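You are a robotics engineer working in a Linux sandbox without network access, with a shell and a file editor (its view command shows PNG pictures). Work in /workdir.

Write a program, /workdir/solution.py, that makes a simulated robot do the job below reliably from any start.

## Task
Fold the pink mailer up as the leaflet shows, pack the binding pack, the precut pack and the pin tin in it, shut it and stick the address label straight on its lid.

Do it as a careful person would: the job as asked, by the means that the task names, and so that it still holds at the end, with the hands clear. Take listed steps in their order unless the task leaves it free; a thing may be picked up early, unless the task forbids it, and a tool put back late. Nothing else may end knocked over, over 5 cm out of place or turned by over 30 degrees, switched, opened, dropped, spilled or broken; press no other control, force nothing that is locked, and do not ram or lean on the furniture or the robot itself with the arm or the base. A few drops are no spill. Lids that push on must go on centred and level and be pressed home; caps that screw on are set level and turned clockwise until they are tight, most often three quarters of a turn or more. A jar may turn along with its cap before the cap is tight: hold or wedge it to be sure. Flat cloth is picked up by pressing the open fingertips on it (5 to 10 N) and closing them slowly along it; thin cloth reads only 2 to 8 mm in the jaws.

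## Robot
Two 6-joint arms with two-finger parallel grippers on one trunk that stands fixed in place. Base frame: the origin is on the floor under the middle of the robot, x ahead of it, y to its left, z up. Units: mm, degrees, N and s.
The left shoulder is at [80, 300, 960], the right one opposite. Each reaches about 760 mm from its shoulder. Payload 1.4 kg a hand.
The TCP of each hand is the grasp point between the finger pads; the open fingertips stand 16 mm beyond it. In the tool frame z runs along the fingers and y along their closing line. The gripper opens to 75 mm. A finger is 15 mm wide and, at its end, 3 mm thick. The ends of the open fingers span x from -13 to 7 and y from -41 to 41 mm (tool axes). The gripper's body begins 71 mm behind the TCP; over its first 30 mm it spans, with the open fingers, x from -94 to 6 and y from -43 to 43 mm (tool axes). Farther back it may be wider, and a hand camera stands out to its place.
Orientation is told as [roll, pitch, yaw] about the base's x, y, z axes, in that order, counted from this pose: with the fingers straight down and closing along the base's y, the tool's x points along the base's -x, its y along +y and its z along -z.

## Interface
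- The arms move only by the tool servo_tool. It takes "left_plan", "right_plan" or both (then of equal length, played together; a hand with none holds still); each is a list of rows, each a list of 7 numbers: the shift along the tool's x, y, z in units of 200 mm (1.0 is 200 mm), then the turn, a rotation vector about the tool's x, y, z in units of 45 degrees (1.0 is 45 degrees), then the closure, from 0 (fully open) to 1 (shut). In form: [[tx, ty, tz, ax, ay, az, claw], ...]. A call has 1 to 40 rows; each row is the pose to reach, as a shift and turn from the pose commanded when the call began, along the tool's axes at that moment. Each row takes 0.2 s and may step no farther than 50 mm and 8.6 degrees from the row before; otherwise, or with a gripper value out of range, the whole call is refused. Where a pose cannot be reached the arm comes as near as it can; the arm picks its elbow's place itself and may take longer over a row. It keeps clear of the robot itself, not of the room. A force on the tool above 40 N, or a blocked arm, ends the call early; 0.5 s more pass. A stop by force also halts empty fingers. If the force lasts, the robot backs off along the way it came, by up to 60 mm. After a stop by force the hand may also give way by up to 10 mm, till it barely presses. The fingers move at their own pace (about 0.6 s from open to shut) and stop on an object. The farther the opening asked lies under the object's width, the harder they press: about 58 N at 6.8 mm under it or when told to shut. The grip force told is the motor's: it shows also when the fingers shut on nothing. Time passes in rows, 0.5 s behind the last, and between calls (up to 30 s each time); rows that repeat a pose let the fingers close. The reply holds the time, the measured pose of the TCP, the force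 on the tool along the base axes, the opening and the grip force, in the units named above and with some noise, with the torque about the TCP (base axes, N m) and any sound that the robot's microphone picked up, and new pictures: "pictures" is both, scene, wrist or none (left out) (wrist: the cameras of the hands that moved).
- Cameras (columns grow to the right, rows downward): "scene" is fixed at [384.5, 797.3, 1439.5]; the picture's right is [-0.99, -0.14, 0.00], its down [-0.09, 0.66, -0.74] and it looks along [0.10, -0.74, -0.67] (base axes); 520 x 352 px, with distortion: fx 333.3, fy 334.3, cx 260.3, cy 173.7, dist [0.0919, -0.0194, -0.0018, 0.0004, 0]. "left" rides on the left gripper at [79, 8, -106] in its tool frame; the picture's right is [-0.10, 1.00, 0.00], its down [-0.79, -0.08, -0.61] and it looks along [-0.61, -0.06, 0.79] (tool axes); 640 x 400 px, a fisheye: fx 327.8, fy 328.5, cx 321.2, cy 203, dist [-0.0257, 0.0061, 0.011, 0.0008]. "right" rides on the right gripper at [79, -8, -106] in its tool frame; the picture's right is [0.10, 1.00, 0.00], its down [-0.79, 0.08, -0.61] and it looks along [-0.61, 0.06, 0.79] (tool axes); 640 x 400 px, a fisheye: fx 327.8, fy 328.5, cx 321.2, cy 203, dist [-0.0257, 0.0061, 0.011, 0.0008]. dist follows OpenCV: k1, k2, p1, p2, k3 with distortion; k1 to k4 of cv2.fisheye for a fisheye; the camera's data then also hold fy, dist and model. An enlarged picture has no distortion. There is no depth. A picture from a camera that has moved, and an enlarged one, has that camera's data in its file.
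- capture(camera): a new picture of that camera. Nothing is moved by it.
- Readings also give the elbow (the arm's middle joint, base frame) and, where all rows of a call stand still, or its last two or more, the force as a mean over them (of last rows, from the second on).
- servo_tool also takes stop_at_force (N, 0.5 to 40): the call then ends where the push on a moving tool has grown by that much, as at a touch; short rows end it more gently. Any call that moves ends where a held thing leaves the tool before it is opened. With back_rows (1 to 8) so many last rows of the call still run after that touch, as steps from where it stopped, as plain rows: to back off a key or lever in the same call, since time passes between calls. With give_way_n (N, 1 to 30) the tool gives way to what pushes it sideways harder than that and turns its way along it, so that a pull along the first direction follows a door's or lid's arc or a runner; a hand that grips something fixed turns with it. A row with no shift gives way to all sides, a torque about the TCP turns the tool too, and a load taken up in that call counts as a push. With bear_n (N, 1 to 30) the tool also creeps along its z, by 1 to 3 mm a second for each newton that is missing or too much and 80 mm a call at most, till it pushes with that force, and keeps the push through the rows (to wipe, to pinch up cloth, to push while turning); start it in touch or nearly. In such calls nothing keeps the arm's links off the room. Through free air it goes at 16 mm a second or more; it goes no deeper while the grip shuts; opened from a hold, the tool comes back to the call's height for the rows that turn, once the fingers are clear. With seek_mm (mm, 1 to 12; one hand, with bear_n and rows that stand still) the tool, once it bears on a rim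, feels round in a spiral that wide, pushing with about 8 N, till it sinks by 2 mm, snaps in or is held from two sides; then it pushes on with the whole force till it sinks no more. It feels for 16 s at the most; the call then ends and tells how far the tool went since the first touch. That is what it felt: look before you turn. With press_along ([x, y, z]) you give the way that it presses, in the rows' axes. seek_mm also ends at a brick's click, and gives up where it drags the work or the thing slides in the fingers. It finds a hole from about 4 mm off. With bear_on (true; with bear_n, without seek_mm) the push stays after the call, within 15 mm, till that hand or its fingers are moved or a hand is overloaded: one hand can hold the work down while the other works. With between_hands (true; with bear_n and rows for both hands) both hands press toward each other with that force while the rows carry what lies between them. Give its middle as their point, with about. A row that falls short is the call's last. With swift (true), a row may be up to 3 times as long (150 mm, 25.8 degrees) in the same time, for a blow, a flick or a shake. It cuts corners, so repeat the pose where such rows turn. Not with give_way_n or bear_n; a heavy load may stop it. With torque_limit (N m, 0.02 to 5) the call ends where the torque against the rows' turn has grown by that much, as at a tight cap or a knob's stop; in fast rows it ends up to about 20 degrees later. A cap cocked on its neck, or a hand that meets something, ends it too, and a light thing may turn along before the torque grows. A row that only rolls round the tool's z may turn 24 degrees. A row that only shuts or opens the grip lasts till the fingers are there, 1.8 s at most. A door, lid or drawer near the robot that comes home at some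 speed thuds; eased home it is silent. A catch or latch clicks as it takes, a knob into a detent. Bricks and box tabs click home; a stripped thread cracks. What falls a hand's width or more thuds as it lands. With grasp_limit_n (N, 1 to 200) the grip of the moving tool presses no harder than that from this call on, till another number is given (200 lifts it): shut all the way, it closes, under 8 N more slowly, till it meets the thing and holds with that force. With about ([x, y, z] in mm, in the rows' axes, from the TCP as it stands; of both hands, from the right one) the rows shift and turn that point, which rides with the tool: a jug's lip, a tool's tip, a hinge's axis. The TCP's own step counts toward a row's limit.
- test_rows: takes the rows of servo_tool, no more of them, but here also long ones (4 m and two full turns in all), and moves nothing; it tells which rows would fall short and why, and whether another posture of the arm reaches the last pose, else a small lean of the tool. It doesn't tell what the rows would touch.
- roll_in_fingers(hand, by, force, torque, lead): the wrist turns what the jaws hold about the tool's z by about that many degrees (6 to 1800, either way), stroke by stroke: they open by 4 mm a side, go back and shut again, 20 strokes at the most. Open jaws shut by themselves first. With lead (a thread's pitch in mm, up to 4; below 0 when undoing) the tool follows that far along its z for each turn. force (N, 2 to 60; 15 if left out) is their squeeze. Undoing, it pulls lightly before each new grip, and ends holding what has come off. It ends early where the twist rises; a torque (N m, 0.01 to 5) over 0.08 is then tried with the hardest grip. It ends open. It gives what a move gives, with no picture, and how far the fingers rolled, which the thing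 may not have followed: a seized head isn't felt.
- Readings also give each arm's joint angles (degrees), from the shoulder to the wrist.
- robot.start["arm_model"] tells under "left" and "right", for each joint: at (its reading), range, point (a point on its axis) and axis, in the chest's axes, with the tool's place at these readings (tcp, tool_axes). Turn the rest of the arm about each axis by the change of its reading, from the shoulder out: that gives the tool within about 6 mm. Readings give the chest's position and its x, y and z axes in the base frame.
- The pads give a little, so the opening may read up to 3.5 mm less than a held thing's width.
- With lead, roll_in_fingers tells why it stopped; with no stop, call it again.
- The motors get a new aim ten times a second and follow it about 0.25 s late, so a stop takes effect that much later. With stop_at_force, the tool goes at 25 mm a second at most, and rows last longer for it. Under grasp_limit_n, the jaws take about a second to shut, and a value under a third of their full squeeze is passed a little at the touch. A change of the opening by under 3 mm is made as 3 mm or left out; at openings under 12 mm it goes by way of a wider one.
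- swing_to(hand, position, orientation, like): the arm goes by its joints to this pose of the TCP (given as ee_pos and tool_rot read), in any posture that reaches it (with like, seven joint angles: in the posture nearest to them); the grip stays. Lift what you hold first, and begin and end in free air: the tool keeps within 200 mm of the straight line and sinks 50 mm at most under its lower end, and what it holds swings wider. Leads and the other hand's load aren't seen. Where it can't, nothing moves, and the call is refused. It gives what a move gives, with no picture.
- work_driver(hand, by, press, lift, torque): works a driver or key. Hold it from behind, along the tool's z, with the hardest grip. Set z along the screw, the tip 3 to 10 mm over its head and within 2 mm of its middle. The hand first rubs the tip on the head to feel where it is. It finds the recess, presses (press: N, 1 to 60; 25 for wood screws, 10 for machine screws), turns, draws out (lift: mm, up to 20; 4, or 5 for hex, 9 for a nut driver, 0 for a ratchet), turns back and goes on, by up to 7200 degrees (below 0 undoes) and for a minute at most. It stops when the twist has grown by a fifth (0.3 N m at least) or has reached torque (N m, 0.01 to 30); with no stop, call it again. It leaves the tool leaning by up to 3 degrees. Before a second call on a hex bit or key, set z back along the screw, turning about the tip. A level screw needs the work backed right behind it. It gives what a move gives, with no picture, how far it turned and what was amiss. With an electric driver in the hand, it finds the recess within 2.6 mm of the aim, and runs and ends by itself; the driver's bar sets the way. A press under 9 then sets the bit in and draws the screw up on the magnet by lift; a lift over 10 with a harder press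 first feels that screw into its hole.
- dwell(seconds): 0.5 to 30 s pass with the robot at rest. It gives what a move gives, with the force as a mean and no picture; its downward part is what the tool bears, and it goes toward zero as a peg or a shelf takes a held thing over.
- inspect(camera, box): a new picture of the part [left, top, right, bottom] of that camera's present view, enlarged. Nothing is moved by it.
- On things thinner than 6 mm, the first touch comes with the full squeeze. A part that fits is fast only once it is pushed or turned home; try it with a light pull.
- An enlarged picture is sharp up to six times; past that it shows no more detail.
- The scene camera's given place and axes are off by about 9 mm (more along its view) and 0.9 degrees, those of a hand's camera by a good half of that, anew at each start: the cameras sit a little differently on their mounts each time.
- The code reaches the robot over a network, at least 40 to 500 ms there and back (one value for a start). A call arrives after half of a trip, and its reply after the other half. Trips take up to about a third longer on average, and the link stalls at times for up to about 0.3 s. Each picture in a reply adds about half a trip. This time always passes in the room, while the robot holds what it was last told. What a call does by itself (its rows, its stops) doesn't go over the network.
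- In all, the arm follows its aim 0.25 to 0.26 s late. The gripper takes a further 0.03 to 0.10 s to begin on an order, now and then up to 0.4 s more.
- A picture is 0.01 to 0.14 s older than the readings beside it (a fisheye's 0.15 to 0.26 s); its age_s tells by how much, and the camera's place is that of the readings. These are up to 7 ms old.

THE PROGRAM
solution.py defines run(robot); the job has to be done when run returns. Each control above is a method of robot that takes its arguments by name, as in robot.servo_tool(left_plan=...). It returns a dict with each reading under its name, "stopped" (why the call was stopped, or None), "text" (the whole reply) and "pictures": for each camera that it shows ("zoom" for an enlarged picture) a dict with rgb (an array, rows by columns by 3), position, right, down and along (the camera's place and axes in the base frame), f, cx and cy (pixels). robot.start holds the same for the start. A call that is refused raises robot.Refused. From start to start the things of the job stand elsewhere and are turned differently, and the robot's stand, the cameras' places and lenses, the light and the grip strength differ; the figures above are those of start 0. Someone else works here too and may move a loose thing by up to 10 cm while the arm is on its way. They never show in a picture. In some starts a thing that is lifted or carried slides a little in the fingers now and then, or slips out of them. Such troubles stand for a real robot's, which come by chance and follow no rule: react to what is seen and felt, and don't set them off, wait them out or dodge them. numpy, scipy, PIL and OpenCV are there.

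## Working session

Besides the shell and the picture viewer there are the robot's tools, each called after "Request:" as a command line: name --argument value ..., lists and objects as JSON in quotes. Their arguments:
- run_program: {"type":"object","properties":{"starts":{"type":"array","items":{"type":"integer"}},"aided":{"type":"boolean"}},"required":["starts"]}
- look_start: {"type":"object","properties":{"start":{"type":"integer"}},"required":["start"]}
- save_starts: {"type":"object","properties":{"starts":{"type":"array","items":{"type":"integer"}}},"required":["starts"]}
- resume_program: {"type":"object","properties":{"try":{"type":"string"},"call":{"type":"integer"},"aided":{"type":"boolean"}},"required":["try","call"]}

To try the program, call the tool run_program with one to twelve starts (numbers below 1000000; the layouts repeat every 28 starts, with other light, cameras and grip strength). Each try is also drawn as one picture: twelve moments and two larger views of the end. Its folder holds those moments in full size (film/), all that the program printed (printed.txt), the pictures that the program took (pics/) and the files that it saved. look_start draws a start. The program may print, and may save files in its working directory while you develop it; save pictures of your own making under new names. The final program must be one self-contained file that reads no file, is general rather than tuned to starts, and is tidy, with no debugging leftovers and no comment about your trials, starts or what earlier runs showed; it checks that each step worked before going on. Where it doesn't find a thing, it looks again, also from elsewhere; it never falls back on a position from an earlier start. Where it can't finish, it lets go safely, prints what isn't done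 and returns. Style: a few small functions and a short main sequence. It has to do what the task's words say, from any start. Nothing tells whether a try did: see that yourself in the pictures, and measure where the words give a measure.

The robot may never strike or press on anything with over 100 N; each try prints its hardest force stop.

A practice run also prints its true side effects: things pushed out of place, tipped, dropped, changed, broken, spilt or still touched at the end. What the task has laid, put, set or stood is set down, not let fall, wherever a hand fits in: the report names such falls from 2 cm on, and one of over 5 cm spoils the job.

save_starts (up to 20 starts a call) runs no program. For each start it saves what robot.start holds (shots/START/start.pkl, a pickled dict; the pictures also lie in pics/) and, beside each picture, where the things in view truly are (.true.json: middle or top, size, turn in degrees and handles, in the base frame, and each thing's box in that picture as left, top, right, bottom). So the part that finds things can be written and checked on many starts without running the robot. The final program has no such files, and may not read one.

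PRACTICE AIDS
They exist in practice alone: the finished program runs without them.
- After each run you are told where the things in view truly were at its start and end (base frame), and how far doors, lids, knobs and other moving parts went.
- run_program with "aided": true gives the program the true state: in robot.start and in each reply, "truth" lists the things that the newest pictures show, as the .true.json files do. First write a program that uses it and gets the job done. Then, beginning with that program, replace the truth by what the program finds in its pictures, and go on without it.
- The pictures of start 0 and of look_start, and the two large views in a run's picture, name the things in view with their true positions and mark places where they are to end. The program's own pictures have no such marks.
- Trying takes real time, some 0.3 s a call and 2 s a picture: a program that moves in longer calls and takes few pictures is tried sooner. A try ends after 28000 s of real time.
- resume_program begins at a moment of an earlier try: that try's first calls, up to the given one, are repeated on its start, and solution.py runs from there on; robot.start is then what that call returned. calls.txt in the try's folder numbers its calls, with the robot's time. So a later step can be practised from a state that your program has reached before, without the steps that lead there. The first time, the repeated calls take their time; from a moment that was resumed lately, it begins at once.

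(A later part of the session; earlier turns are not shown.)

Request:
run_program --starts '[189,324,393,195,196,197,198,199,200,201,202,203]'

```text
start 189: the program ran to its end; ended at 2108 s after 973 calls; force stops 0; side effects: none; picture: runs/104_start189/film.png
truly, at the start (base frame, mm): pink mailer middle [380.0, 23.0, 741.0], turned -72.0 degrees; binding pack middle [491.0, -290.0, 748.0], turned 175.0 degrees; pink mailer inside top [384.0, 24.0, 742.0], turned -72.0 degrees; precut pack middle [364.0, 417.0, 748.0], turned -139.0 degrees; pin tin middle [412.0, 329.0, 748.0], turned 108.0 degrees; address label middle [601.0, -290.0, 815.0], turned -66.0 degrees; pink mailer left wall top middle [332.0, 173.0, 741.0], turned to 0.0 degrees (shut 90.0, open 0.0); pink mailer left inner wall middle [322.0, 205.0, 741.0], turned to 0.0 degrees (shut 90.0, open 0.0); pink mailer left outer wall middle [342.0, 142.0, 741.0], turned to -0.0 degrees (shut 90.0, open 0.0); pink mailer left back ear middle [428.0, 161.0, 741.0], turned to 0.0 degrees (shut 90.0, open 0.0); pink mailer left front ear middle [261.0, 107.0, 741.0], turned to -0.0 degrees (shut 90.0, open 0.0); pink mailer left lid wing middle [518.0, 181.0, 741.0], turned to 0.0 degrees (shut 90.0, open 0.0); pink mailer back wall middle [466.0, 51.0, 741.0], turned to -0.0 degrees (shut 90.0, open 0.0); cone pin middle [410.0, -575.0, 784.0], turned -90.0 degrees; pink mailer front wall middle [296.0, -4.0, 741.0], turned to 0.0 degrees (shut 90.0, open 0.0); cone pin middle [455.0, -575.0, 784.0], turned -90.0 degrees
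truly, at the end (base frame, mm): address label middle [436.0, -74.0, 802.0], turned -77.0 degrees; cone pin middle [410.0, -575.0, 784.0], turned -90.0 degrees
truly, parts that move: pink mailer left wall top turns from 90 (shut) to 0 (open) degrees: 0 at the start, -11.4 to 103.6 on the way, 88.8 at the end; pink mailer left inner wall turns from 90 (shut) to 0 (open) degrees: 0 at the start, -11.8 to 107.4 on the way, 90.5 at the end; pink mailer left outer wall turns from 90 (shut) to 0 (open) degrees: -0 at the start, -7.2 to 90.4 on the way, 89.6 at the end; pink mailer left back ear turns from 90 (shut) to 0 (open) degrees: 0 at the start, -80 to 141.1 on the way, 90 at the end; pink mailer left front ear turns from 90 (shut) to 0 (open) degrees: -0 at the start, -0.5 to 146.2 on the way, 90 at the end; pink mailer left lid wing turns from 90 (shut) to 0 (open) degrees: 0 at the start, 0 to 152.5 on the way, 91.2 at the end; pink mailer back wall turns from 90 (shut) to 0 (open) degrees: -0 at the start, -2.4 to 118.9 on the way, 91.1 at the end; pink mailer front wall turns from 90 (shut) to 0 (open) degrees: 0 at the start, 0 to 137.1 on the way, 89.3 at the end
The mailer is packed, shut and labelled.

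start 324: the program ran to its end; ended at 1949 s after 988 calls; force stops 0; side effects: none; picture: runs/104_start324/film.png
truly, at the start (base frame, mm): pink mailer middle [490.0, 19.0, 741.0], turned 142.0 degrees; binding pack middle [330.0, -350.0, 748.0], turned 116.0 degrees; pink mailer inside top [488.0, 16.0, 742.0], turned 142.0 degrees; precut pack middle [334.0, 248.0, 748.0], turned -123.0 degrees; pin tin middle [481.0, 239.0, 748.0], turned 22.0 degrees; address label middle [592.0, -363.0, 815.0], turned -122.0 degrees; pink mailer tuck flap middle [327.0, -188.0, 741.0], turned to -0.0 degrees (shut 90.0, open 0.0); pink mailer lid middle [380.0, -121.0, 741.0], turned to 0.0 degrees (shut 90.0, open 0.0); pink mailer right lid wing middle [294.0, -55.0, 741.0], turned to 0.0 degrees (shut 90.0, open 0.0); pink mailer back wall middle [435.0, -52.0, 741.0], turned to -0.0 degrees (shut 90.0, open 0.0); pink mailer right back ear middle [344.0, 22.0, 741.0], turned to 0.0 degrees (shut 90.0, open 0.0); pink mailer left lid wing middle [464.0, -189.0, 741.0], turned to 0.0 degrees (shut 90.0, open 0.0); pink mailer left back ear middle [527.0, -123.0, 741.0], turned to 0.0 degrees (shut 90.0, open 0.0); pink mailer right outer wall middle [393.0, 96.0, 741.0], turned to -0.0 degrees (shut 90.0, open 0.0); pink mailer right wall top middle [367.0, 117.0, 741.0], turned to 0.0 degrees (shut 90.0, open 0.0); pink mailer right inner wall middle [341.0, 137.0, 741.0], turned to 0.0 degrees (shut 90.0, open 0.0)
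truly, at the end (base frame, mm): pink mailer middle [430.0, -41.0, 741.0], turned -77.0 degrees; address label middle [428.0, -45.0, 802.0], turned -77.0 degrees
truly, parts that move: pink mailer tuck flap turns from 90 (shut) to 0 (open) degrees: -0 at the start, -0 to 128.9 on the way, 88.6 at the end; pink mailer lid turns from 90 (shut) to 0 (open) degrees: 0 at the start, -82.6 to 91 on the way, 91 at the end; pink mailer right lid wing turns from 90 (shut) to 0 (open) degrees: 0 at the start, 0 to 153 on the way, 91 at the end; pink mailer back wall turns from 90 (shut) to 0 (open) degrees: -0 at the start, -0.8 to 130.5 on the way, 91.1 at the end; pink mailer right back ear turns from 90 (shut) to 0 (open) degrees: 0 at the start, -78.4 to 146.4 on the way, 89.5 at the end; pink mailer left lid wing turns from 90 (shut) to 0 (open) degrees: 0 at the start, -0.2 to 154.2 on the way, 92.2 at the end; pink mailer left back ear turns from 90 (shut) to 0 (open) degrees: 0 at the start, -78.4 to 137.7 on the way, 90 at the end; pink mailer right outer wall turns from 90 (shut) to 0 (open) degrees: -0 at the start, -0 to 90.4 on the way, 89.6 at the end
The mailer is packed, shut and labelled.

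start 393: the program ran to its end; ended at 2068 s after 1001 calls; force stops 0; side effects: none; picture: runs/104_start393/film.png
truly, at the start (base frame, mm): pink mailer middle [480.0, 1.0, 741.0], turned 49.0 degrees; binding pack middle [279.0, -338.0, 748.0], turned 44.0 degrees; pink mailer inside top [477.0, 3.0, 742.0], turned 49.0 degrees; precut pack middle [478.0, 221.0, 748.0], turned -22.0 degrees; pin tin middle [502.0, 303.0, 748.0], turned -93.0 degrees; address label middle [484.0, -406.0, 815.0], turned -124.0 degrees; pink mailer left inner wall middle [356.0, -144.0, 741.0], turned to 0.0 degrees (shut 90.0, open 0.0); pink mailer left wall top middle [378.0, -119.0, 741.0], turned to 0.0 degrees (shut 90.0, open 0.0); pink mailer left outer wall middle [399.0, -94.0, 741.0], turned to -0.0 degrees (shut 90.0, open 0.0); pink mailer left front ear middle [471.0, -145.0, 741.0], turned to -0.0 degrees (shut 90.0, open 0.0); pink mailer left back ear middle [338.0, -31.0, 741.0], turned to 0.0 degrees (shut 90.0, open 0.0); pink mailer left lid wing middle [274.0, 35.0, 741.0], turned to 0.0 degrees (shut 90.0, open 0.0); pink mailer front wall middle [548.0, -57.0, 741.0], turned to 0.0 degrees (shut 90.0, open 0.0); pink mailer back wall middle [412.0, 59.0, 741.0], turned to -0.0 degrees (shut 90.0, open 0.0); label feeder middle [516.0, -427.0, 777.0], turned -124.0 degrees; pink mailer lid middle [345.0, 116.0, 741.0], turned to 0.0 degrees (shut 90.0, open 0.0)
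truly, at the end (base frame, mm): pink mailer middle [442.0, -55.0, 741.0], turned -79.0 degrees; address label middle [441.0, -58.0, 802.0], turned -79.0 degrees; cone pin middle [360.0, -675.0, 784.0], turned -90.0 degrees
truly, parts that move: pink mailer left inner wall turns from 90 (shut) to 0 (open) degrees: 0 at the start, -12.9 to 107.6 on the way, 90.8 at the end; pink mailer left wall top turns from 90 (shut) to 0 (open) degrees: 0 at the start, -12.5 to 103.7 on the way, 88.5 at the end; pink mailer left outer wall turns from 90 (shut) to 0 (open) degrees: -0 at the start, -7.9 to 90.4 on the way, 89.6 at the end; pink mailer left front ear turns from 90 (shut) to 0 (open) degrees: -0 at the start, -3.1 to 145.2 on the way, 89.5 at the end; pink mailer left back ear turns from 90 (shut) to 0 (open) degrees: 0 at the start, -81.2 to 142.1 on the way, 89.5 at the end; pink mailer left lid wing turns from 90 (shut) to 0 (open) degrees: 0 at the start, -0.2 to 154.4 on the way, 92.5 at the end; pink mailer front wall turns from 90 (shut) to 0 (open) degrees: 0 at the start, 0 to 139 on the way, 89.3 at the end; pink mailer back wall turns from 90 (shut) to 0 (open) degrees: -0 at the start, -1.9 to 142.7 on the way, 91.1 at the end
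the binding pack is not between the fingers
The mailer is packed, shut and labelled.

start 195: the program ran to its end; ended at 1736 s after 927 calls; force stops 0; side effects: none; picture: runs/104_start195/film.png
truly, at the start (base frame, mm): pink mailer middle [421.0, -76.0, 741.0], turned -65.0 degrees; binding pack middle [416.0, -397.0, 748.0], turned 78.0 degrees; pink mailer inside top [425.0, -74.0, 742.0], turned -65.0 degrees; precut pack middle [631.0, 191.0, 748.0], turned -82.0 degrees; pin tin middle [471.0, 300.0, 748.0], turned 11.0 degrees; address label middle [595.0, -379.0, 815.0], turned -84.0 degrees; pink mailer left inner wall middle [339.0, 97.0, 741.0], turned to 0.0 degrees (shut 90.0, open 0.0); pink mailer left wall top middle [353.0, 67.0, 741.0], turned to 0.0 degrees (shut 90.0, open 0.0); pink mailer right front ear middle [392.0, -219.0, 741.0], turned to -0.0 degrees (shut 90.0, open 0.0); pink mailer left outer wall middle [368.0, 37.0, 741.0], turned to -0.0 degrees (shut 90.0, open 0.0); pink mailer front wall middle [340.0, -114.0, 741.0], turned to 0.0 degrees (shut 90.0, open 0.0); pink mailer left front ear middle [291.0, -8.0, 741.0], turned to -0.0 degrees (shut 90.0, open 0.0); pink mailer right outer wall middle [474.0, -188.0, 741.0], turned to -0.0 degrees (shut 90.0, open 0.0); pink mailer left back ear middle [450.0, 68.0, 741.0], turned to 0.0 degrees (shut 90.0, open 0.0); pink mailer right wall top middle [489.0, -218.0, 741.0], turned to 0.0 degrees (shut 90.0, open 0.0); pink mailer right inner wall middle [503.0, -248.0, 741.0], turned to 0.0 degrees (shut 90.0, open 0.0)
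truly, at the end (base frame, mm): pink mailer middle [426.0, -23.0, 741.0], turned -75.0 degrees; address label middle [428.0, -27.0, 802.0], turned -74.0 degrees; cone pin middle [460.0, -625.0, 784.0], turned -90.0 degrees
truly, parts that move: pink mailer left inner wall turns from 90 (shut) to 0 (open) degrees: 0 at the start, -12.7 to 107.8 on the way, 91.2 at the end; pink mailer left wall top turns from 90 (shut) to 0 (open) degrees: 0 at the start, -12.3 to 91.6 on the way, 88.1 at the end; pink mailer right front ear turns from 90 (shut) to 0 (open) degrees: -0 at the start, -1.3 to 146.5 on the way, 89.5 at the end; pink mailer left outer wall turns from 90 (shut) to 0 (open) degrees: -0 at the start, -7.3 to 90.5 on the way, 89.6 at the end; pink mailer front wall turns from 90 (shut) to 0 (open) degrees: 0 at the start, 0 to 139.5 on the way, 89.3 at the end; pink mailer left front ear turns from 90 (shut) to 0 (open) degrees: -0 at the start, -3.8 to 148.8 on the way, 89.5 at the end; pink mailer right outer wall turns from 90 (shut) to 0 (open) degrees: -0 at the start, -0 to 90.4 on the way, 89.6 at the end; pink mailer left back ear turns from 90 (shut) to 0 (open) degrees: 0 at the start, -56.2 to 139.7 on the way, 89.5 at the end
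The mailer is packed, shut and labelled.

start 196: the program ran to its end; ended at 1785 s after 974 calls; force stops 0; side effects: none; picture: runs/104_start196/film.png
truly, at the start (base frame, mm): pink mailer middle [422.0, 186.0, 741.0], turned -55.0 degrees; binding pack middle [431.0, -166.0, 748.0], turned -86.0 degrees; pink mailer inside top [426.0, 188.0, 742.0], turned -55.0 degrees; precut pack middle [394.0, 427.0, 748.0], turned -115.0 degrees; pin tin middle [560.0, 399.0, 750.0], turned 129.0 degrees; address label middle [585.0, -149.0, 815.0], turned -86.0 degrees; pink mailer right front ear middle [416.0, 39.0, 741.0], turned to -0.0 degrees (shut 90.0, open 0.0); pink mailer front wall middle [349.0, 135.0, 741.0], turned to 0.0 degrees (shut 90.0, open 0.0); pink mailer right outer wall middle [493.0, 83.0, 741.0], turned to -0.0 degrees (shut 90.0, open 0.0); pink mailer right wall top middle [512.0, 56.0, 741.0], turned to -0.0 degrees (shut 90.0, open 0.0); pink mailer right inner wall middle [531.0, 29.0, 741.0], turned to -0.0 degrees (shut 90.0, open 0.0); pink mailer left inner wall middle [314.0, 342.0, 741.0], turned to -0.0 degrees (shut 90.0, open 0.0); pink mailer left front ear middle [284.0, 232.0, 741.0], turned to -0.0 degrees (shut 90.0, open 0.0); pink mailer left wall top middle [333.0, 315.0, 741.0], turned to -0.0 degrees (shut 90.0, open 0.0); pink mailer left back ear middle [428.0, 332.0, 741.0], turned to 0.0 degrees (shut 90.0, open 0.0); pink mailer left outer wall middle [352.0, 288.0, 741.0], turned to 0.0 degrees (shut 90.0, open 0.0)
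truly, at the end (base frame, mm): address label middle [427.0, -79.0, 802.0], turned -79.0 degrees; cone pin middle [460.0, -525.0, 784.0], turned -90.0 degrees
truly, parts that move: pink mailer right front ear turns from 90 (shut) to 0 (open) degrees: -0 at the start, -1.3 to 145.4 on the way, 89.5 at the end; pink mailer front wall turns from 90 (shut) to 0 (open) degrees: 0 at the start, 0 to 138.3 on the way, 89.2 at the end; pink mailer right outer wall turns from 90 (shut) to 0 (open) degrees: -0 at the start, -0 to 90.4 on the way, 89.6 at the end; pink mailer right wall top turns from 90 (shut) to 0 (open) degrees: -0 at the start, -0 to 104.1 on the way, 88.2 at the end; pink mailer right inner wall turns from 90 (shut) to 0 (open) degrees: -0 at the start, -0 to 106.5 on the way, 91.1 at the end; pink mailer left inner wall turns from 90 (shut) to 0 (open) degrees: -0 at the start, -12.7 to 106.7 on the way, 90.5 at the end; pink mailer left front ear turns from 90 (shut) to 0 (open) degrees: -0 at the start, -2.1 to 146.1 on the way, 89.5 at the end; pink mailer left wall top turns from 90 (shut) to 0 (open) degrees: -0 at the start, -12.3 to 103.2 on the way, 88.9 at the end
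the precut pack is not between the fingers
The mailer is packed, shut and labelled.

start 197: the program ran to its end; ended at 2045 s after 973 calls; force stops 0; side effects: none; picture: runs/104_start197/film.png
truly, at the start (base frame, mm): pink mailer middle [480.0, 1.0, 741.0], turned 49.0 degrees; binding pack middle [279.0, -338.0, 748.0], turned 44.0 degrees; pink mailer inside top [477.0, 3.0, 742.0], turned 49.0 degrees; precut pack middle [478.0, 221.0, 748.0], turned -22.0 degrees; pin tin middle [502.0, 303.0, 748.0], turned -93.0 degrees; address label middle [484.0, -406.0, 815.0], turned -124.0 degrees; pink mailer left inner wall middle [356.0, -144.0, 741.0], turned to 0.0 degrees (shut 90.0, open 0.0); pink mailer lid middle [345.0, 116.0, 741.0], turned to 0.0 degrees (shut 90.0, open 0.0); pink mailer left wall top middle [378.0, -119.0, 741.0], turned to 0.0 degrees (shut 90.0, open 0.0); pink mailer right lid wing middle [415.0, 200.0, 741.0], turned to 0.0 degrees (shut 90.0, open 0.0); pink mailer tuck flap middle [281.0, 172.0, 741.0], turned to -0.0 degrees (shut 90.0, open 0.0); pink mailer left outer wall middle [399.0, -94.0, 741.0], turned to -0.0 degrees (shut 90.0, open 0.0); pink mailer back wall middle [412.0, 59.0, 741.0], turned to -0.0 degrees (shut 90.0, open 0.0); pink mailer left front ear middle [471.0, -145.0, 741.0], turned to -0.0 degrees (shut 90.0, open 0.0); pink mailer right back ear middle [490.0, 147.0, 741.0], turned to 0.0 degrees (shut 90.0, open 0.0); pink mailer left back ear middle [338.0, -31.0, 741.0], turned to 0.0 degrees (shut 90.0, open 0.0)
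truly, at the end (base frame, mm): pink mailer middle [439.0, -27.0, 741.0], turned -79.0 degrees; address label middle [439.0, -30.0, 802.0], turned -79.0 degrees; cone pin middle [360.0, -675.0, 784.0], turned -90.0 degrees; cone pin middle [405.0, -675.0, 784.0], turned -90.0 degrees; thread guide middle [435.0, -578.0, 753.0], turned -180.0 degrees
truly, parts that move: pink mailer left inner wall turns from 90 (shut) to 0 (open) degrees: 0 at the start, -13 to 107.2 on the way, 90.3 at the end; pink mailer lid turns from 90 (shut) to 0 (open) degrees: 0 at the start, -84.7 to 91.1 on the way, 91 at the end; pink mailer left wall top turns from 90 (shut) to 0 (open) degrees: 0 at the start, -12.6 to 103.6 on the way, 89 at the end; pink mailer right lid wing turns from 90 (shut) to 0 (open) degrees: 0 at the start, 0 to 149.8 on the way, 89.1 at the end; pink mailer tuck flap turns from 90 (shut) to 0 (open) degrees: -0 at the start, -0 to 117.9 on the way, 88.5 at the end; pink mailer left outer wall turns from 90 (shut) to 0 (open) degrees: -0 at the start, -8.3 to 90.4 on the way, 89.6 at the end; pink mailer back wall turns from 90 (shut) to 0 (open) degrees: -0 at the start, -0.7 to 142.1 on the way, 91 at the end; pink mailer left front ear turns from 90 (shut) to 0 (open) degrees: -0 at the start, -1.2 to 144.5 on the way, 90 at the end
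The mailer is packed, shut and labelled.

start 198: the program ran to its end; ended at 2116 s after 983 calls; force stops 0; side effects: none; picture: runs/104_start198/film.png
truly, at the start (base frame, mm): pink mailer middle [444.0, 93.0, 741.0], turned -124.0 degrees; binding pack middle [422.0, -274.0, 748.0], turned 105.0 degrees; pink mailer inside top [448.0, 91.0, 742.0], turned -124.0 degrees; precut pack middle [611.0, 369.0, 748.0], turned -4.0 degrees; pin tin middle [495.0, 356.0, 748.0], turned 121.0 degrees; address label middle [644.0, -234.0, 815.0], turned -81.0 degrees; pink mailer front wall middle [371.0, 144.0, 741.0], turned to 0.0 degrees (shut 90.0, open 0.0); pink mailer left front ear middle [438.0, 239.0, 741.0], turned to -0.0 degrees (shut 90.0, open 0.0); pink mailer right front ear middle [306.0, 46.0, 741.0], turned to -0.0 degrees (shut 90.0, open 0.0); pink mailer right inner wall middle [337.0, -64.0, 741.0], turned to 0.0 degrees (shut 90.0, open 0.0); pink mailer right wall top middle [355.0, -37.0, 741.0], turned to 0.0 degrees (shut 90.0, open 0.0); pink mailer left outer wall middle [515.0, 196.0, 741.0], turned to -0.0 degrees (shut 90.0, open 0.0); pink mailer right outer wall middle [374.0, -10.0, 741.0], turned to -0.0 degrees (shut 90.0, open 0.0); pink mailer left wall top middle [533.0, 223.0, 741.0], turned to 0.0 degrees (shut 90.0, open 0.0); pink mailer left inner wall middle [552.0, 250.0, 741.0], turned to 0.0 degrees (shut 90.0, open 0.0); pink mailer back wall middle [518.0, 43.0, 741.0], turned to -0.0 degrees (shut 90.0, open 0.0)
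truly, at the end (base frame, mm): address label middle [437.0, -63.0, 802.0], turned -72.0 degrees
truly, parts that move: pink mailer front wall turns from 90 (shut) to 0 (open) degrees: 0 at the start, 0 to 138.2 on the way, 89.3 at the end; pink mailer left front ear turns from 90 (shut) to 0 (open) degrees: -0 at the start, -1.9 to 148 on the way, 89.5 at the end; pink mailer right front ear turns from 90 (shut) to 0 (open) degrees: -0 at the start, -1.4 to 146.7 on the way, 89.5 at the end; pink mailer right inner wall turns from 90 (shut) to 0 (open) degrees: 0 at the start, 0 to 108.3 on the way, 91.1 at the end; pink mailer right wall top turns from 90 (shut) to 0 (open) degrees: 0 at the start, 0 to 104.1 on the way, 88.2 at the end; pink mailer left outer wall turns from 90 (shut) to 0 (open) degrees: -0 at the start, -9 to 90.4 on the way, 89.6 at the end; pink mailer right outer wall turns from 90 (shut) to 0 (open) degrees: -0 at the start, -0 to 90.4 on the way, 89.6 at the end; pink mailer left wall top turns from 90 (shut) to 0 (open) degrees: 0 at the start, -14.5 to 103.6 on the way, 89.2 at the end
The mailer is packed, shut and labelled.

start 199: the program ran to its end; ended at 1747 s after 933 calls; force stops 0; side effects: none; picture: runs/104_start199/film.png
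truly, at the start (base frame, mm): pink mailer middle [418.0, 45.0, 741.0], turned -67.0 degrees; binding pack middle [386.0, -326.0, 748.0], turned -99.0 degrees; pink mailer inside top [422.0, 47.0, 742.0], turned -67.0 degrees; precut pack middle [388.0, 339.0, 748.0], turned -50.0 degrees; pin tin middle [493.0, 287.0, 748.0], turned -81.0 degrees; address label middle [609.0, -232.0, 815.0], turned -79.0 degrees; pink mailer left front ear middle [292.0, 119.0, 741.0], turned to -0.0 degrees (shut 90.0, open 0.0); pink mailer left wall top middle [357.0, 191.0, 741.0], turned to 0.0 degrees (shut 90.0, open 0.0); pink mailer left inner wall middle [344.0, 221.0, 741.0], turned to 0.0 degrees (shut 90.0, open 0.0); pink mailer left outer wall middle [370.0, 160.0, 741.0], turned to -0.0 degrees (shut 90.0, open 0.0); pink mailer left back ear middle [454.0, 187.0, 741.0], turned to 0.0 degrees (shut 90.0, open 0.0); pink mailer front wall middle [336.0, 11.0, 741.0], turned to 0.0 degrees (shut 90.0, open 0.0); pink mailer right front ear middle [382.0, -97.0, 741.0], turned to -0.0 degrees (shut 90.0, open 0.0); pink mailer back wall middle [501.0, 80.0, 741.0], turned to -0.0 degrees (shut 90.0, open 0.0); pink mailer right outer wall middle [466.0, -69.0, 741.0], turned to -0.0 degrees (shut 90.0, open 0.0); pink mailer left lid wing middle [541.0, 215.0, 741.0], turned to 0.0 degrees (shut 90.0, open 0.0)
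truly, at the end (base frame, mm): address label middle [439.0, -53.0, 802.0], turned -75.0 degrees; cone pin middle [410.0, -575.0, 784.0], turned -90.0 degrees; cone pin middle [455.0, -575.0, 784.0], turned -90.0 degrees
truly, parts that move: pink mailer left front ear turns from 90 (shut) to 0 (open) degrees: -0 at the start, -3.7 to 148.4 on the way, 89.5 at the end; pink mailer left wall top turns from 90 (shut) to 0 (open) degrees: 0 at the start, -10.9 to 102.3 on the way, 88.4 at the end; pink mailer left inner wall turns from 90 (shut) to 0 (open) degrees: 0 at the start, -11.2 to 107.2 on the way, 91 at the end; pink mailer left outer wall turns from 90 (shut) to 0 (open) degrees: -0 at the start, -7.1 to 90.4 on the way, 89.6 at the end; pink mailer left back ear turns from 90 (shut) to 0 (open) degrees: 0 at the start, -79.3 to 140.8 on the way, 89.5 at the end; pink mailer front wall turns from 90 (shut) to 0 (open) degrees: 0 at the start, 0 to 139.4 on the way, 89.3 at the end; pink mailer right front ear turns from 90 (shut) to 0 (open) degrees: -0 at the start, -1.1 to 147.3 on the way, 89.5 at the end; pink mailer back wall turns from 90 (shut) to 0 (open) degrees: -0 at the start, -2.7 to 133.2 on the way, 91.1 at the end
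The mailer is packed, shut and labelled.

start 200: the program ran to its end; ended at 1829 s after 929 calls; force stops 0; side effects: none; picture: runs/104_start200/film.png
truly, at the start (base frame, mm): pink mailer middle [437.0, 52.0, 741.0], turned -52.0 degrees; binding pack middle [590.0, -334.0, 748.0], turned -160.0 degrees; pink mailer inside top [440.0, 54.0, 742.0], turned -52.0 degrees; precut pack middle [613.0, 144.0, 750.0], turned -99.0 degrees; pin tin middle [562.0, 261.0, 750.0], turned 102.0 degrees; address label middle [694.0, -375.0, 815.0], turned -89.0 degrees; cone pin middle [460.0, -675.0, 784.0], turned -90.0 degrees; cone pin middle [505.0, -675.0, 784.0], turned -90.0 degrees; thread guide middle [535.0, -578.0, 753.0], turned -180.0 degrees; cone pin middle [550.0, -675.0, 784.0], turned -90.0 degrees; square mast middle [600.0, -675.0, 834.0], turned -90.0 degrees; pink mailer left inner wall middle [319.0, 201.0, 741.0], turned to -0.0 degrees (shut 90.0, open 0.0); pink mailer left wall top middle [339.0, 176.0, 741.0], turned to -0.0 degrees (shut 90.0, open 0.0); pink mailer left back ear middle [433.0, 198.0, 741.0], turned to 0.0 degrees (shut 90.0, open 0.0); pink mailer left lid wing middle [510.0, 248.0, 741.0], turned to 0.0 degrees (shut 90.0, open 0.0); pink mailer left outer wall middle [360.0, 149.0, 741.0], turned to 0.0 degrees (shut 90.0, open 0.0)
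truly, at the end (base frame, mm): address label middle [437.0, -50.0, 802.0], turned -76.0 degrees
truly, parts that move: pink mailer left inner wall turns from 90 (shut) to 0 (open) degrees: -0 at the start, -13 to 107 on the way, 90.7 at the end; pink mailer left wall top turns from 90 (shut) to 0 (open) degrees: -0 at the start, -12.7 to 101.8 on the way, 88.7 at the end; pink mailer left back ear turns from 90 (shut) to 0 (open) degrees: 0 at the start, -80 to 140.9 on the way, 89.5 at the end; pink mailer left lid wing turns from 90 (shut) to 0 (open) degrees: 0 at the start, -0.1 to 153.7 on the way, 91.8 at the end; pink mailer left outer wall turns from 90 (shut) to 0 (open) degrees: 0 at the start, -8.4 to 90.4 on the way, 89.6 at the end; pink mailer left front ear turns from 90 (shut) to 0 (open) degrees: -0 at the start, -2.8 to 144.7 on the way, 89.5 at the end; pink mailer back wall turns from 90 (shut) to 0 (open) degrees: -0 at the start, -3.3 to 142.6 on the way, 91 at the end; pink mailer front wall turns from 90 (shut) to 0 (open) degrees: 0 at the start, 0 to 138.8 on the way, 89.4 at the end
The mailer is packed, shut and labelled.

start 201: the program ran to its end; ended at 1865 s after 1004 calls; force stops 0; side effects: none; picture: runs/104_start201/film.png
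truly, at the start (base frame, mm): pink mailer middle [442.0, -127.0, 741.0], turned -95.0 degrees; binding pack middle [499.0, -459.0, 748.0], turned 156.0 degrees; pink mailer inside top [446.0, -128.0, 742.0], turned -95.0 degrees; precut pack middle [550.0, 180.0, 748.0], turned -150.0 degrees; pin tin middle [643.0, 91.0, 748.0], turned 71.0 degrees; address label middle [668.0, -369.0, 815.0], turned -89.0 degrees; pink mailer right front ear middle [344.0, -235.0, 741.0], turned to -0.0 degrees (shut 90.0, open 0.0); pink mailer front wall middle [353.0, -119.0, 741.0], turned to 0.0 degrees (shut 90.0, open 0.0); pink mailer right outer wall middle [431.0, -251.0, 741.0], turned to -0.0 degrees (shut 90.0, open 0.0); pink mailer right wall top middle [428.0, -284.0, 741.0], turned to 0.0 degrees (shut 90.0, open 0.0); pink mailer right inner wall middle [425.0, -317.0, 741.0], turned to 0.0 degrees (shut 90.0, open 0.0); pink mailer right back ear middle [519.0, -252.0, 741.0], turned to 0.0 degrees (shut 90.0, open 0.0); pink mailer left front ear middle [365.0, -3.0, 741.0], turned to -0.0 degrees (shut 90.0, open 0.0); pink mailer back wall middle [531.0, -135.0, 741.0], turned to -0.0 degrees (shut 90.0, open 0.0); pink mailer left outer wall middle [454.0, -3.0, 741.0], turned to -0.0 degrees (shut 90.0, open 0.0); pink mailer left wall top middle [457.0, 30.0, 741.0], turned to 0.0 degrees (shut 90.0, open 0.0)
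truly, at the end (base frame, mm): address label middle [437.0, -31.0, 802.0], turned -80.0 degrees
truly, parts that move: pink mailer right front ear turns from 90 (shut) to 0 (open) degrees: -0 at the start, -1.1 to 144.5 on the way, 89.5 at the end; pink mailer front wall turns from 90 (shut) to 0 (open) degrees: 0 at the start, 0 to 137.4 on the way, 89.4 at the end; pink mailer right outer wall turns from 90 (shut) to 0 (open) degrees: -0 at the start, -0 to 90.4 on the way, 89.6 at the end; pink mailer right wall top turns from 90 (shut) to 0 (open) degrees: 0 at the start, 0 to 104.2 on the way, 87.5 at the end; pink mailer right inner wall turns from 90 (shut) to 0 (open) degrees: 0 at the start, 0 to 107.5 on the way, 91.8 at the end; pink mailer right back ear turns from 90 (shut) to 0 (open) degrees: 0 at the start, -79.7 to 139.7 on the way, 89.5 at the end; pink mailer left front ear turns from 90 (shut) to 0 (open) degrees: -0 at the start, -0.8 to 149.7 on the way, 90 at the end; pink mailer back wall turns from 90 (shut) to 0 (open) degrees: -0 at the start, -0.7 to 141.9 on the way, 90.9 at the end
The mailer is packed, shut and labelled.

start 202: the program ran to its end; ended at 1846 s after 954 calls; force stops 0; side effects: none; picture: runs/104_start202/film.png
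truly, at the start (base frame, mm): pink mailer middle [416.0, -35.0, 741.0], turned -96.0 degrees; binding pack middle [692.0, -236.0, 748.0], turned 172.0 degrees; pink mailer inside top [420.0, -35.0, 742.0], turned -96.0 degrees; precut pack middle [578.0, 164.0, 748.0], turned 55.0 degrees; pin tin middle [446.0, 248.0, 748.0], turned 6.0 degrees; address label middle [584.0, -418.0, 815.0], turned -53.0 degrees; pink mailer right inner wall middle [395.0, -224.0, 741.0], turned to 0.0 degrees (shut 90.0, open 0.0); pink mailer left front ear middle [341.0, 91.0, 741.0], turned to -0.0 degrees (shut 90.0, open 0.0); pink mailer right wall top middle [399.0, -191.0, 741.0], turned to 0.0 degrees (shut 90.0, open 0.0); pink mailer right outer wall middle [402.0, -158.0, 741.0], turned to -0.0 degrees (shut 90.0, open 0.0); pink mailer front wall middle [327.0, -25.0, 741.0], turned to 0.0 degrees (shut 90.0, open 0.0); pink mailer left outer wall middle [429.0, 89.0, 741.0], turned to -0.0 degrees (shut 90.0, open 0.0); pink mailer right front ear middle [316.0, -141.0, 741.0], turned to -0.0 degrees (shut 90.0, open 0.0); pink mailer left wall top middle [433.0, 122.0, 741.0], turned to 0.0 degrees (shut 90.0, open 0.0); pink mailer right back ear middle [490.0, -160.0, 741.0], turned to 0.0 degrees (shut 90.0, open 0.0); pink mailer left inner wall middle [436.0, 155.0, 741.0], turned to 0.0 degrees (shut 90.0, open 0.0)
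truly, at the end (base frame, mm): address label middle [441.0, -47.0, 802.0], turned -75.0 degrees; cone pin middle [460.0, -675.0, 784.0], turned -90.0 degrees
truly, parts that move: pink mailer right inner wall turns from 90 (shut) to 0 (open) degrees: 0 at the start, 0 to 106.8 on the way, 91.7 at the end; pink mailer left front ear turns from 90 (shut) to 0 (open) degrees: -0 at the start, -2.4 to 148.2 on the way, 89.5 at the end; pink mailer right wall top turns from 90 (shut) to 0 (open) degrees: 0 at the start, 0 to 104.2 on the way, 87.6 at the end; pink mailer right outer wall turns from 90 (shut) to 0 (open) degrees: -0 at the start, -0 to 90.4 on the way, 89.6 at the end; pink mailer front wall turns from 90 (shut) to 0 (open) degrees: 0 at the start, 0 to 138.5 on the way, 89.2 at the end; pink mailer left outer wall turns from 90 (shut) to 0 (open) degrees: -0 at the start, -7.6 to 90.4 on the way, 89.6 at the end; pink mailer right front ear turns from 90 (shut) to 0 (open) degrees: -0 at the start, -1.4 to 150.1 on the way, 89.5 at the end; pink mailer left wall top turns from 90 (shut) to 0 (open) degrees: 0 at the start, -11.1 to 103.5 on the way, 88.8 at the end
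The mailer is packed, shut and labelled.

start 203: the program ran to its end; ended at 1885 s after 1003 calls; force stops 0; side effects: none; picture: runs/104_start203/film.png
truly, at the start (base frame, mm): pink mailer middle [409.0, 27.0, 741.0], turned -96.0 degrees; binding pack middle [378.0, -269.0, 748.0], turned -110.0 degrees; pink mailer inside top [413.0, 27.0, 742.0], turned -96.0 degrees; precut pack middle [617.0, 316.0, 748.0], turned -100.0 degrees; pin tin middle [555.0, 191.0, 748.0], turned 94.0 degrees; address label middle [594.0, -274.0, 815.0], turned -126.0 degrees; pink mailer right front ear middle [310.0, -80.0, 741.0], turned to -0.0 degrees (shut 90.0, open 0.0); pink mailer right wall top middle [393.0, -130.0, 741.0], turned to 0.0 degrees (shut 90.0, open 0.0); pink mailer right inner wall middle [390.0, -162.0, 741.0], turned to 0.0 degrees (shut 90.0, open 0.0); pink mailer right outer wall middle [397.0, -96.0, 741.0], turned to -0.0 degrees (shut 90.0, open 0.0); pink mailer front wall middle [320.0, 36.0, 741.0], turned to 0.0 degrees (shut 90.0, open 0.0); pink mailer right back ear middle [485.0, -97.0, 741.0], turned to 0.0 degrees (shut 90.0, open 0.0); pink mailer back wall middle [498.0, 19.0, 741.0], turned to -0.0 degrees (shut 90.0, open 0.0); pink mailer right lid wing middle [577.0, -98.0, 741.0], turned to 0.0 degrees (shut 90.0, open 0.0); pink mailer left front ear middle [333.0, 152.0, 741.0], turned to -0.0 degrees (shut 90.0, open 0.0); pink mailer left outer wall middle [421.0, 151.0, 741.0], turned to -0.0 degrees (shut 90.0, open 0.0)
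truly, at the end (base frame, mm): address label middle [444.0, -77.0, 802.0], turned -78.0 degrees; cone pin middle [410.0, -575.0, 784.0], turned -90.0 degrees; cone pin middle [455.0, -575.0, 784.0], turned -90.0 degrees
truly, parts that move: pink mailer right front ear turns from 90 (shut) to 0 (open) degrees: -0 at the start, -0.3 to 145.5 on the way, 89.5 at the end; pink mailer right wall top turns from 90 (shut) to 0 (open) degrees: 0 at the start, 0 to 104 on the way, 87.7 at the end; pink mailer right inner wall turns from 90 (shut) to 0 (open) degrees: 0 at the start, 0 to 105.3 on the way, 91.7 at the end; pink mailer right outer wall turns from 90 (shut) to 0 (open) degrees: -0 at the start, -0 to 90.4 on the way, 89.6 at the end; pink mailer front wall turns from 90 (shut) to 0 (open) degrees: 0 at the start, 0 to 136.9 on the way, 89.2 at the end; pink mailer right back ear turns from 90 (shut) to 0 (open) degrees: 0 at the start, -79.1 to 143.4 on the way, 89.5 at the end; pink mailer back wall turns from 90 (shut) to 0 (open) degrees: -0 at the start, -0.9 to 130.9 on the way, 91.2 at the end; pink mailer right lid wing turns from 90 (shut) to 0 (open) degrees: 0 at the start, 0 to 151.4 on the way, 90.6 at the end
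The mailer is packed, shut and labelled.
```

```bash
cd /workdir; cat tools/ends.py; python3 tools/ends.py 104
```

```text
exec(open('/workdir/tools/off.py').read())
run=int(sys.argv[1]); A,B=[],[]
for d in sorted(glob.glob(f'runs/{run:03d}_start*')):
    fs=sorted(glob.glob(f'{d}/pics/*.png'),key=lambda f:int(os.path.basename(f).split('_')[0]))
    rd=lambda f:np.array(Image.open(f).convert('RGB'))
    f=[f for f in fs if 'left' in f][-1]; im=rd(f)[::-1,::-1]
    A.append(tagged(cv2.resize(im[130:400,140:500],None,fx=1.1,fy=1.1),d.split('start')[1]))
    # the last hand picture that shows all three packs' colours next to pink
    best=None
    for f in fs[::-1]:
        if 'zoom' in f or 'scene' in f: continue
        p=json.load(open(f[:-4]+'.json')); p['rgb']=rd(f); v=View(p).develop(tint_of(p['rgb']),[])
        ms=[h(v)&(v.light>25) for h in (is_blue,is_yellow,is_teal)]
        near=cv2.dilate(np.uint8(v.pink>PINK+.05),np.ones((41,41)))>0
        n=[cv2.morphologyEx(np.uint8(m&near),cv2.MORPH_OPEN,np.ones((3,3))).sum() for m in ms]
        if min(n)>250: best=f; break
    if best: B.append(tagged(cv2.resize(rd(best)[::-1,::-1],None,fx=.62,fy=.62),d.split('start')[1]+' '+os.path.basename(best)))
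    else: print('no packed view',d)
sheet(A,4,name='a'); sheet(B,4,name='b')
```

View /workdir/view/a.png

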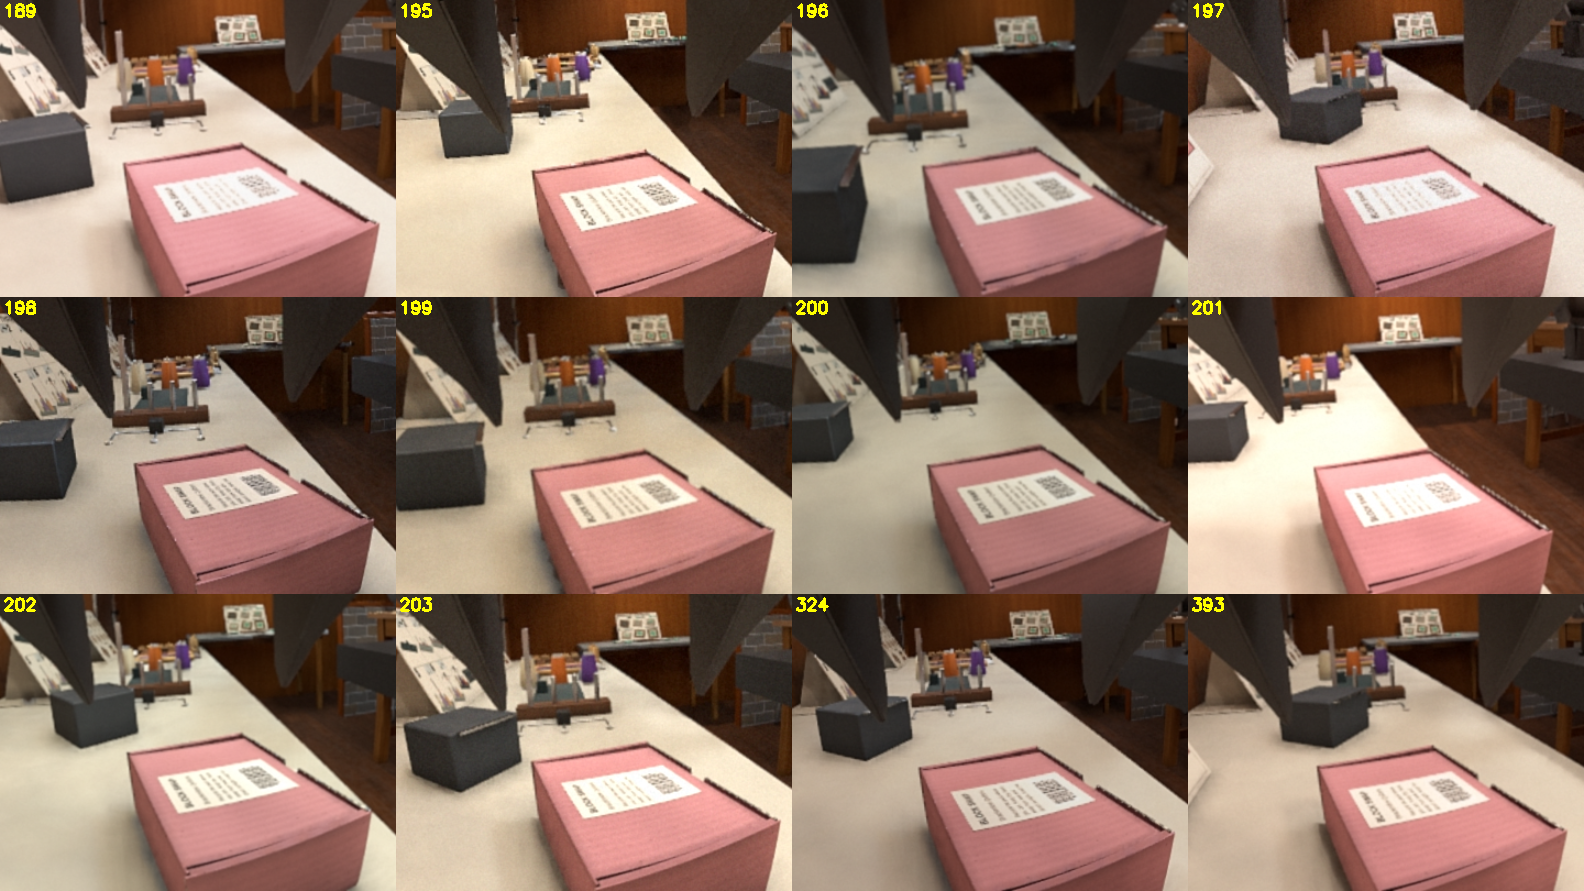

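View /workdir/view/b.png

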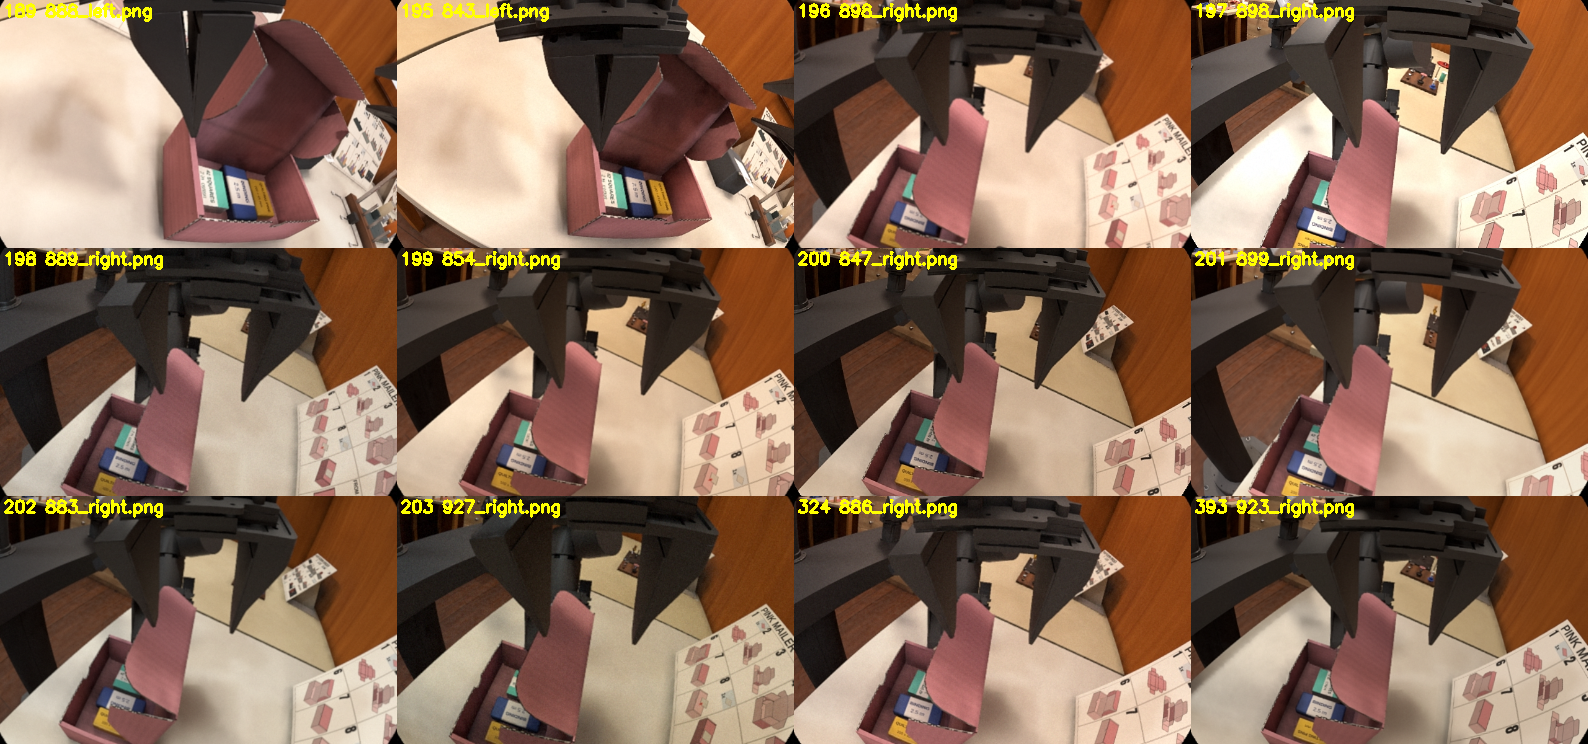

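```bash
cd /workdir && cmp solution.py runs/104_start203/solution.py && echo "same as tested"; grep -nE "open\(|pickle|truth|np\.(load|save)|imwrite|imread|note_|TODO|print\(" solution.py; grep -niE "#.*(run|start|trial|tried) [0-9]" solution.py; grep -n "^import\|^from" solution.py; python3 tools/lint.py
```

```text
same as tested
2391:            print(trouble)
2423:    print('Not done: ' + ', '.join(step[0] for step in steps) if steps else 'The mailer is packed, shut and labelled.')
6:import contextlib
7:import functools
8:import itertools
10:import cv2
11:import numpy as np
12:from scipy.optimize import least_squares
13:from scipy.spatial import cKDTree
14:from scipy.spatial.transform import Rotation
longest line 132
```

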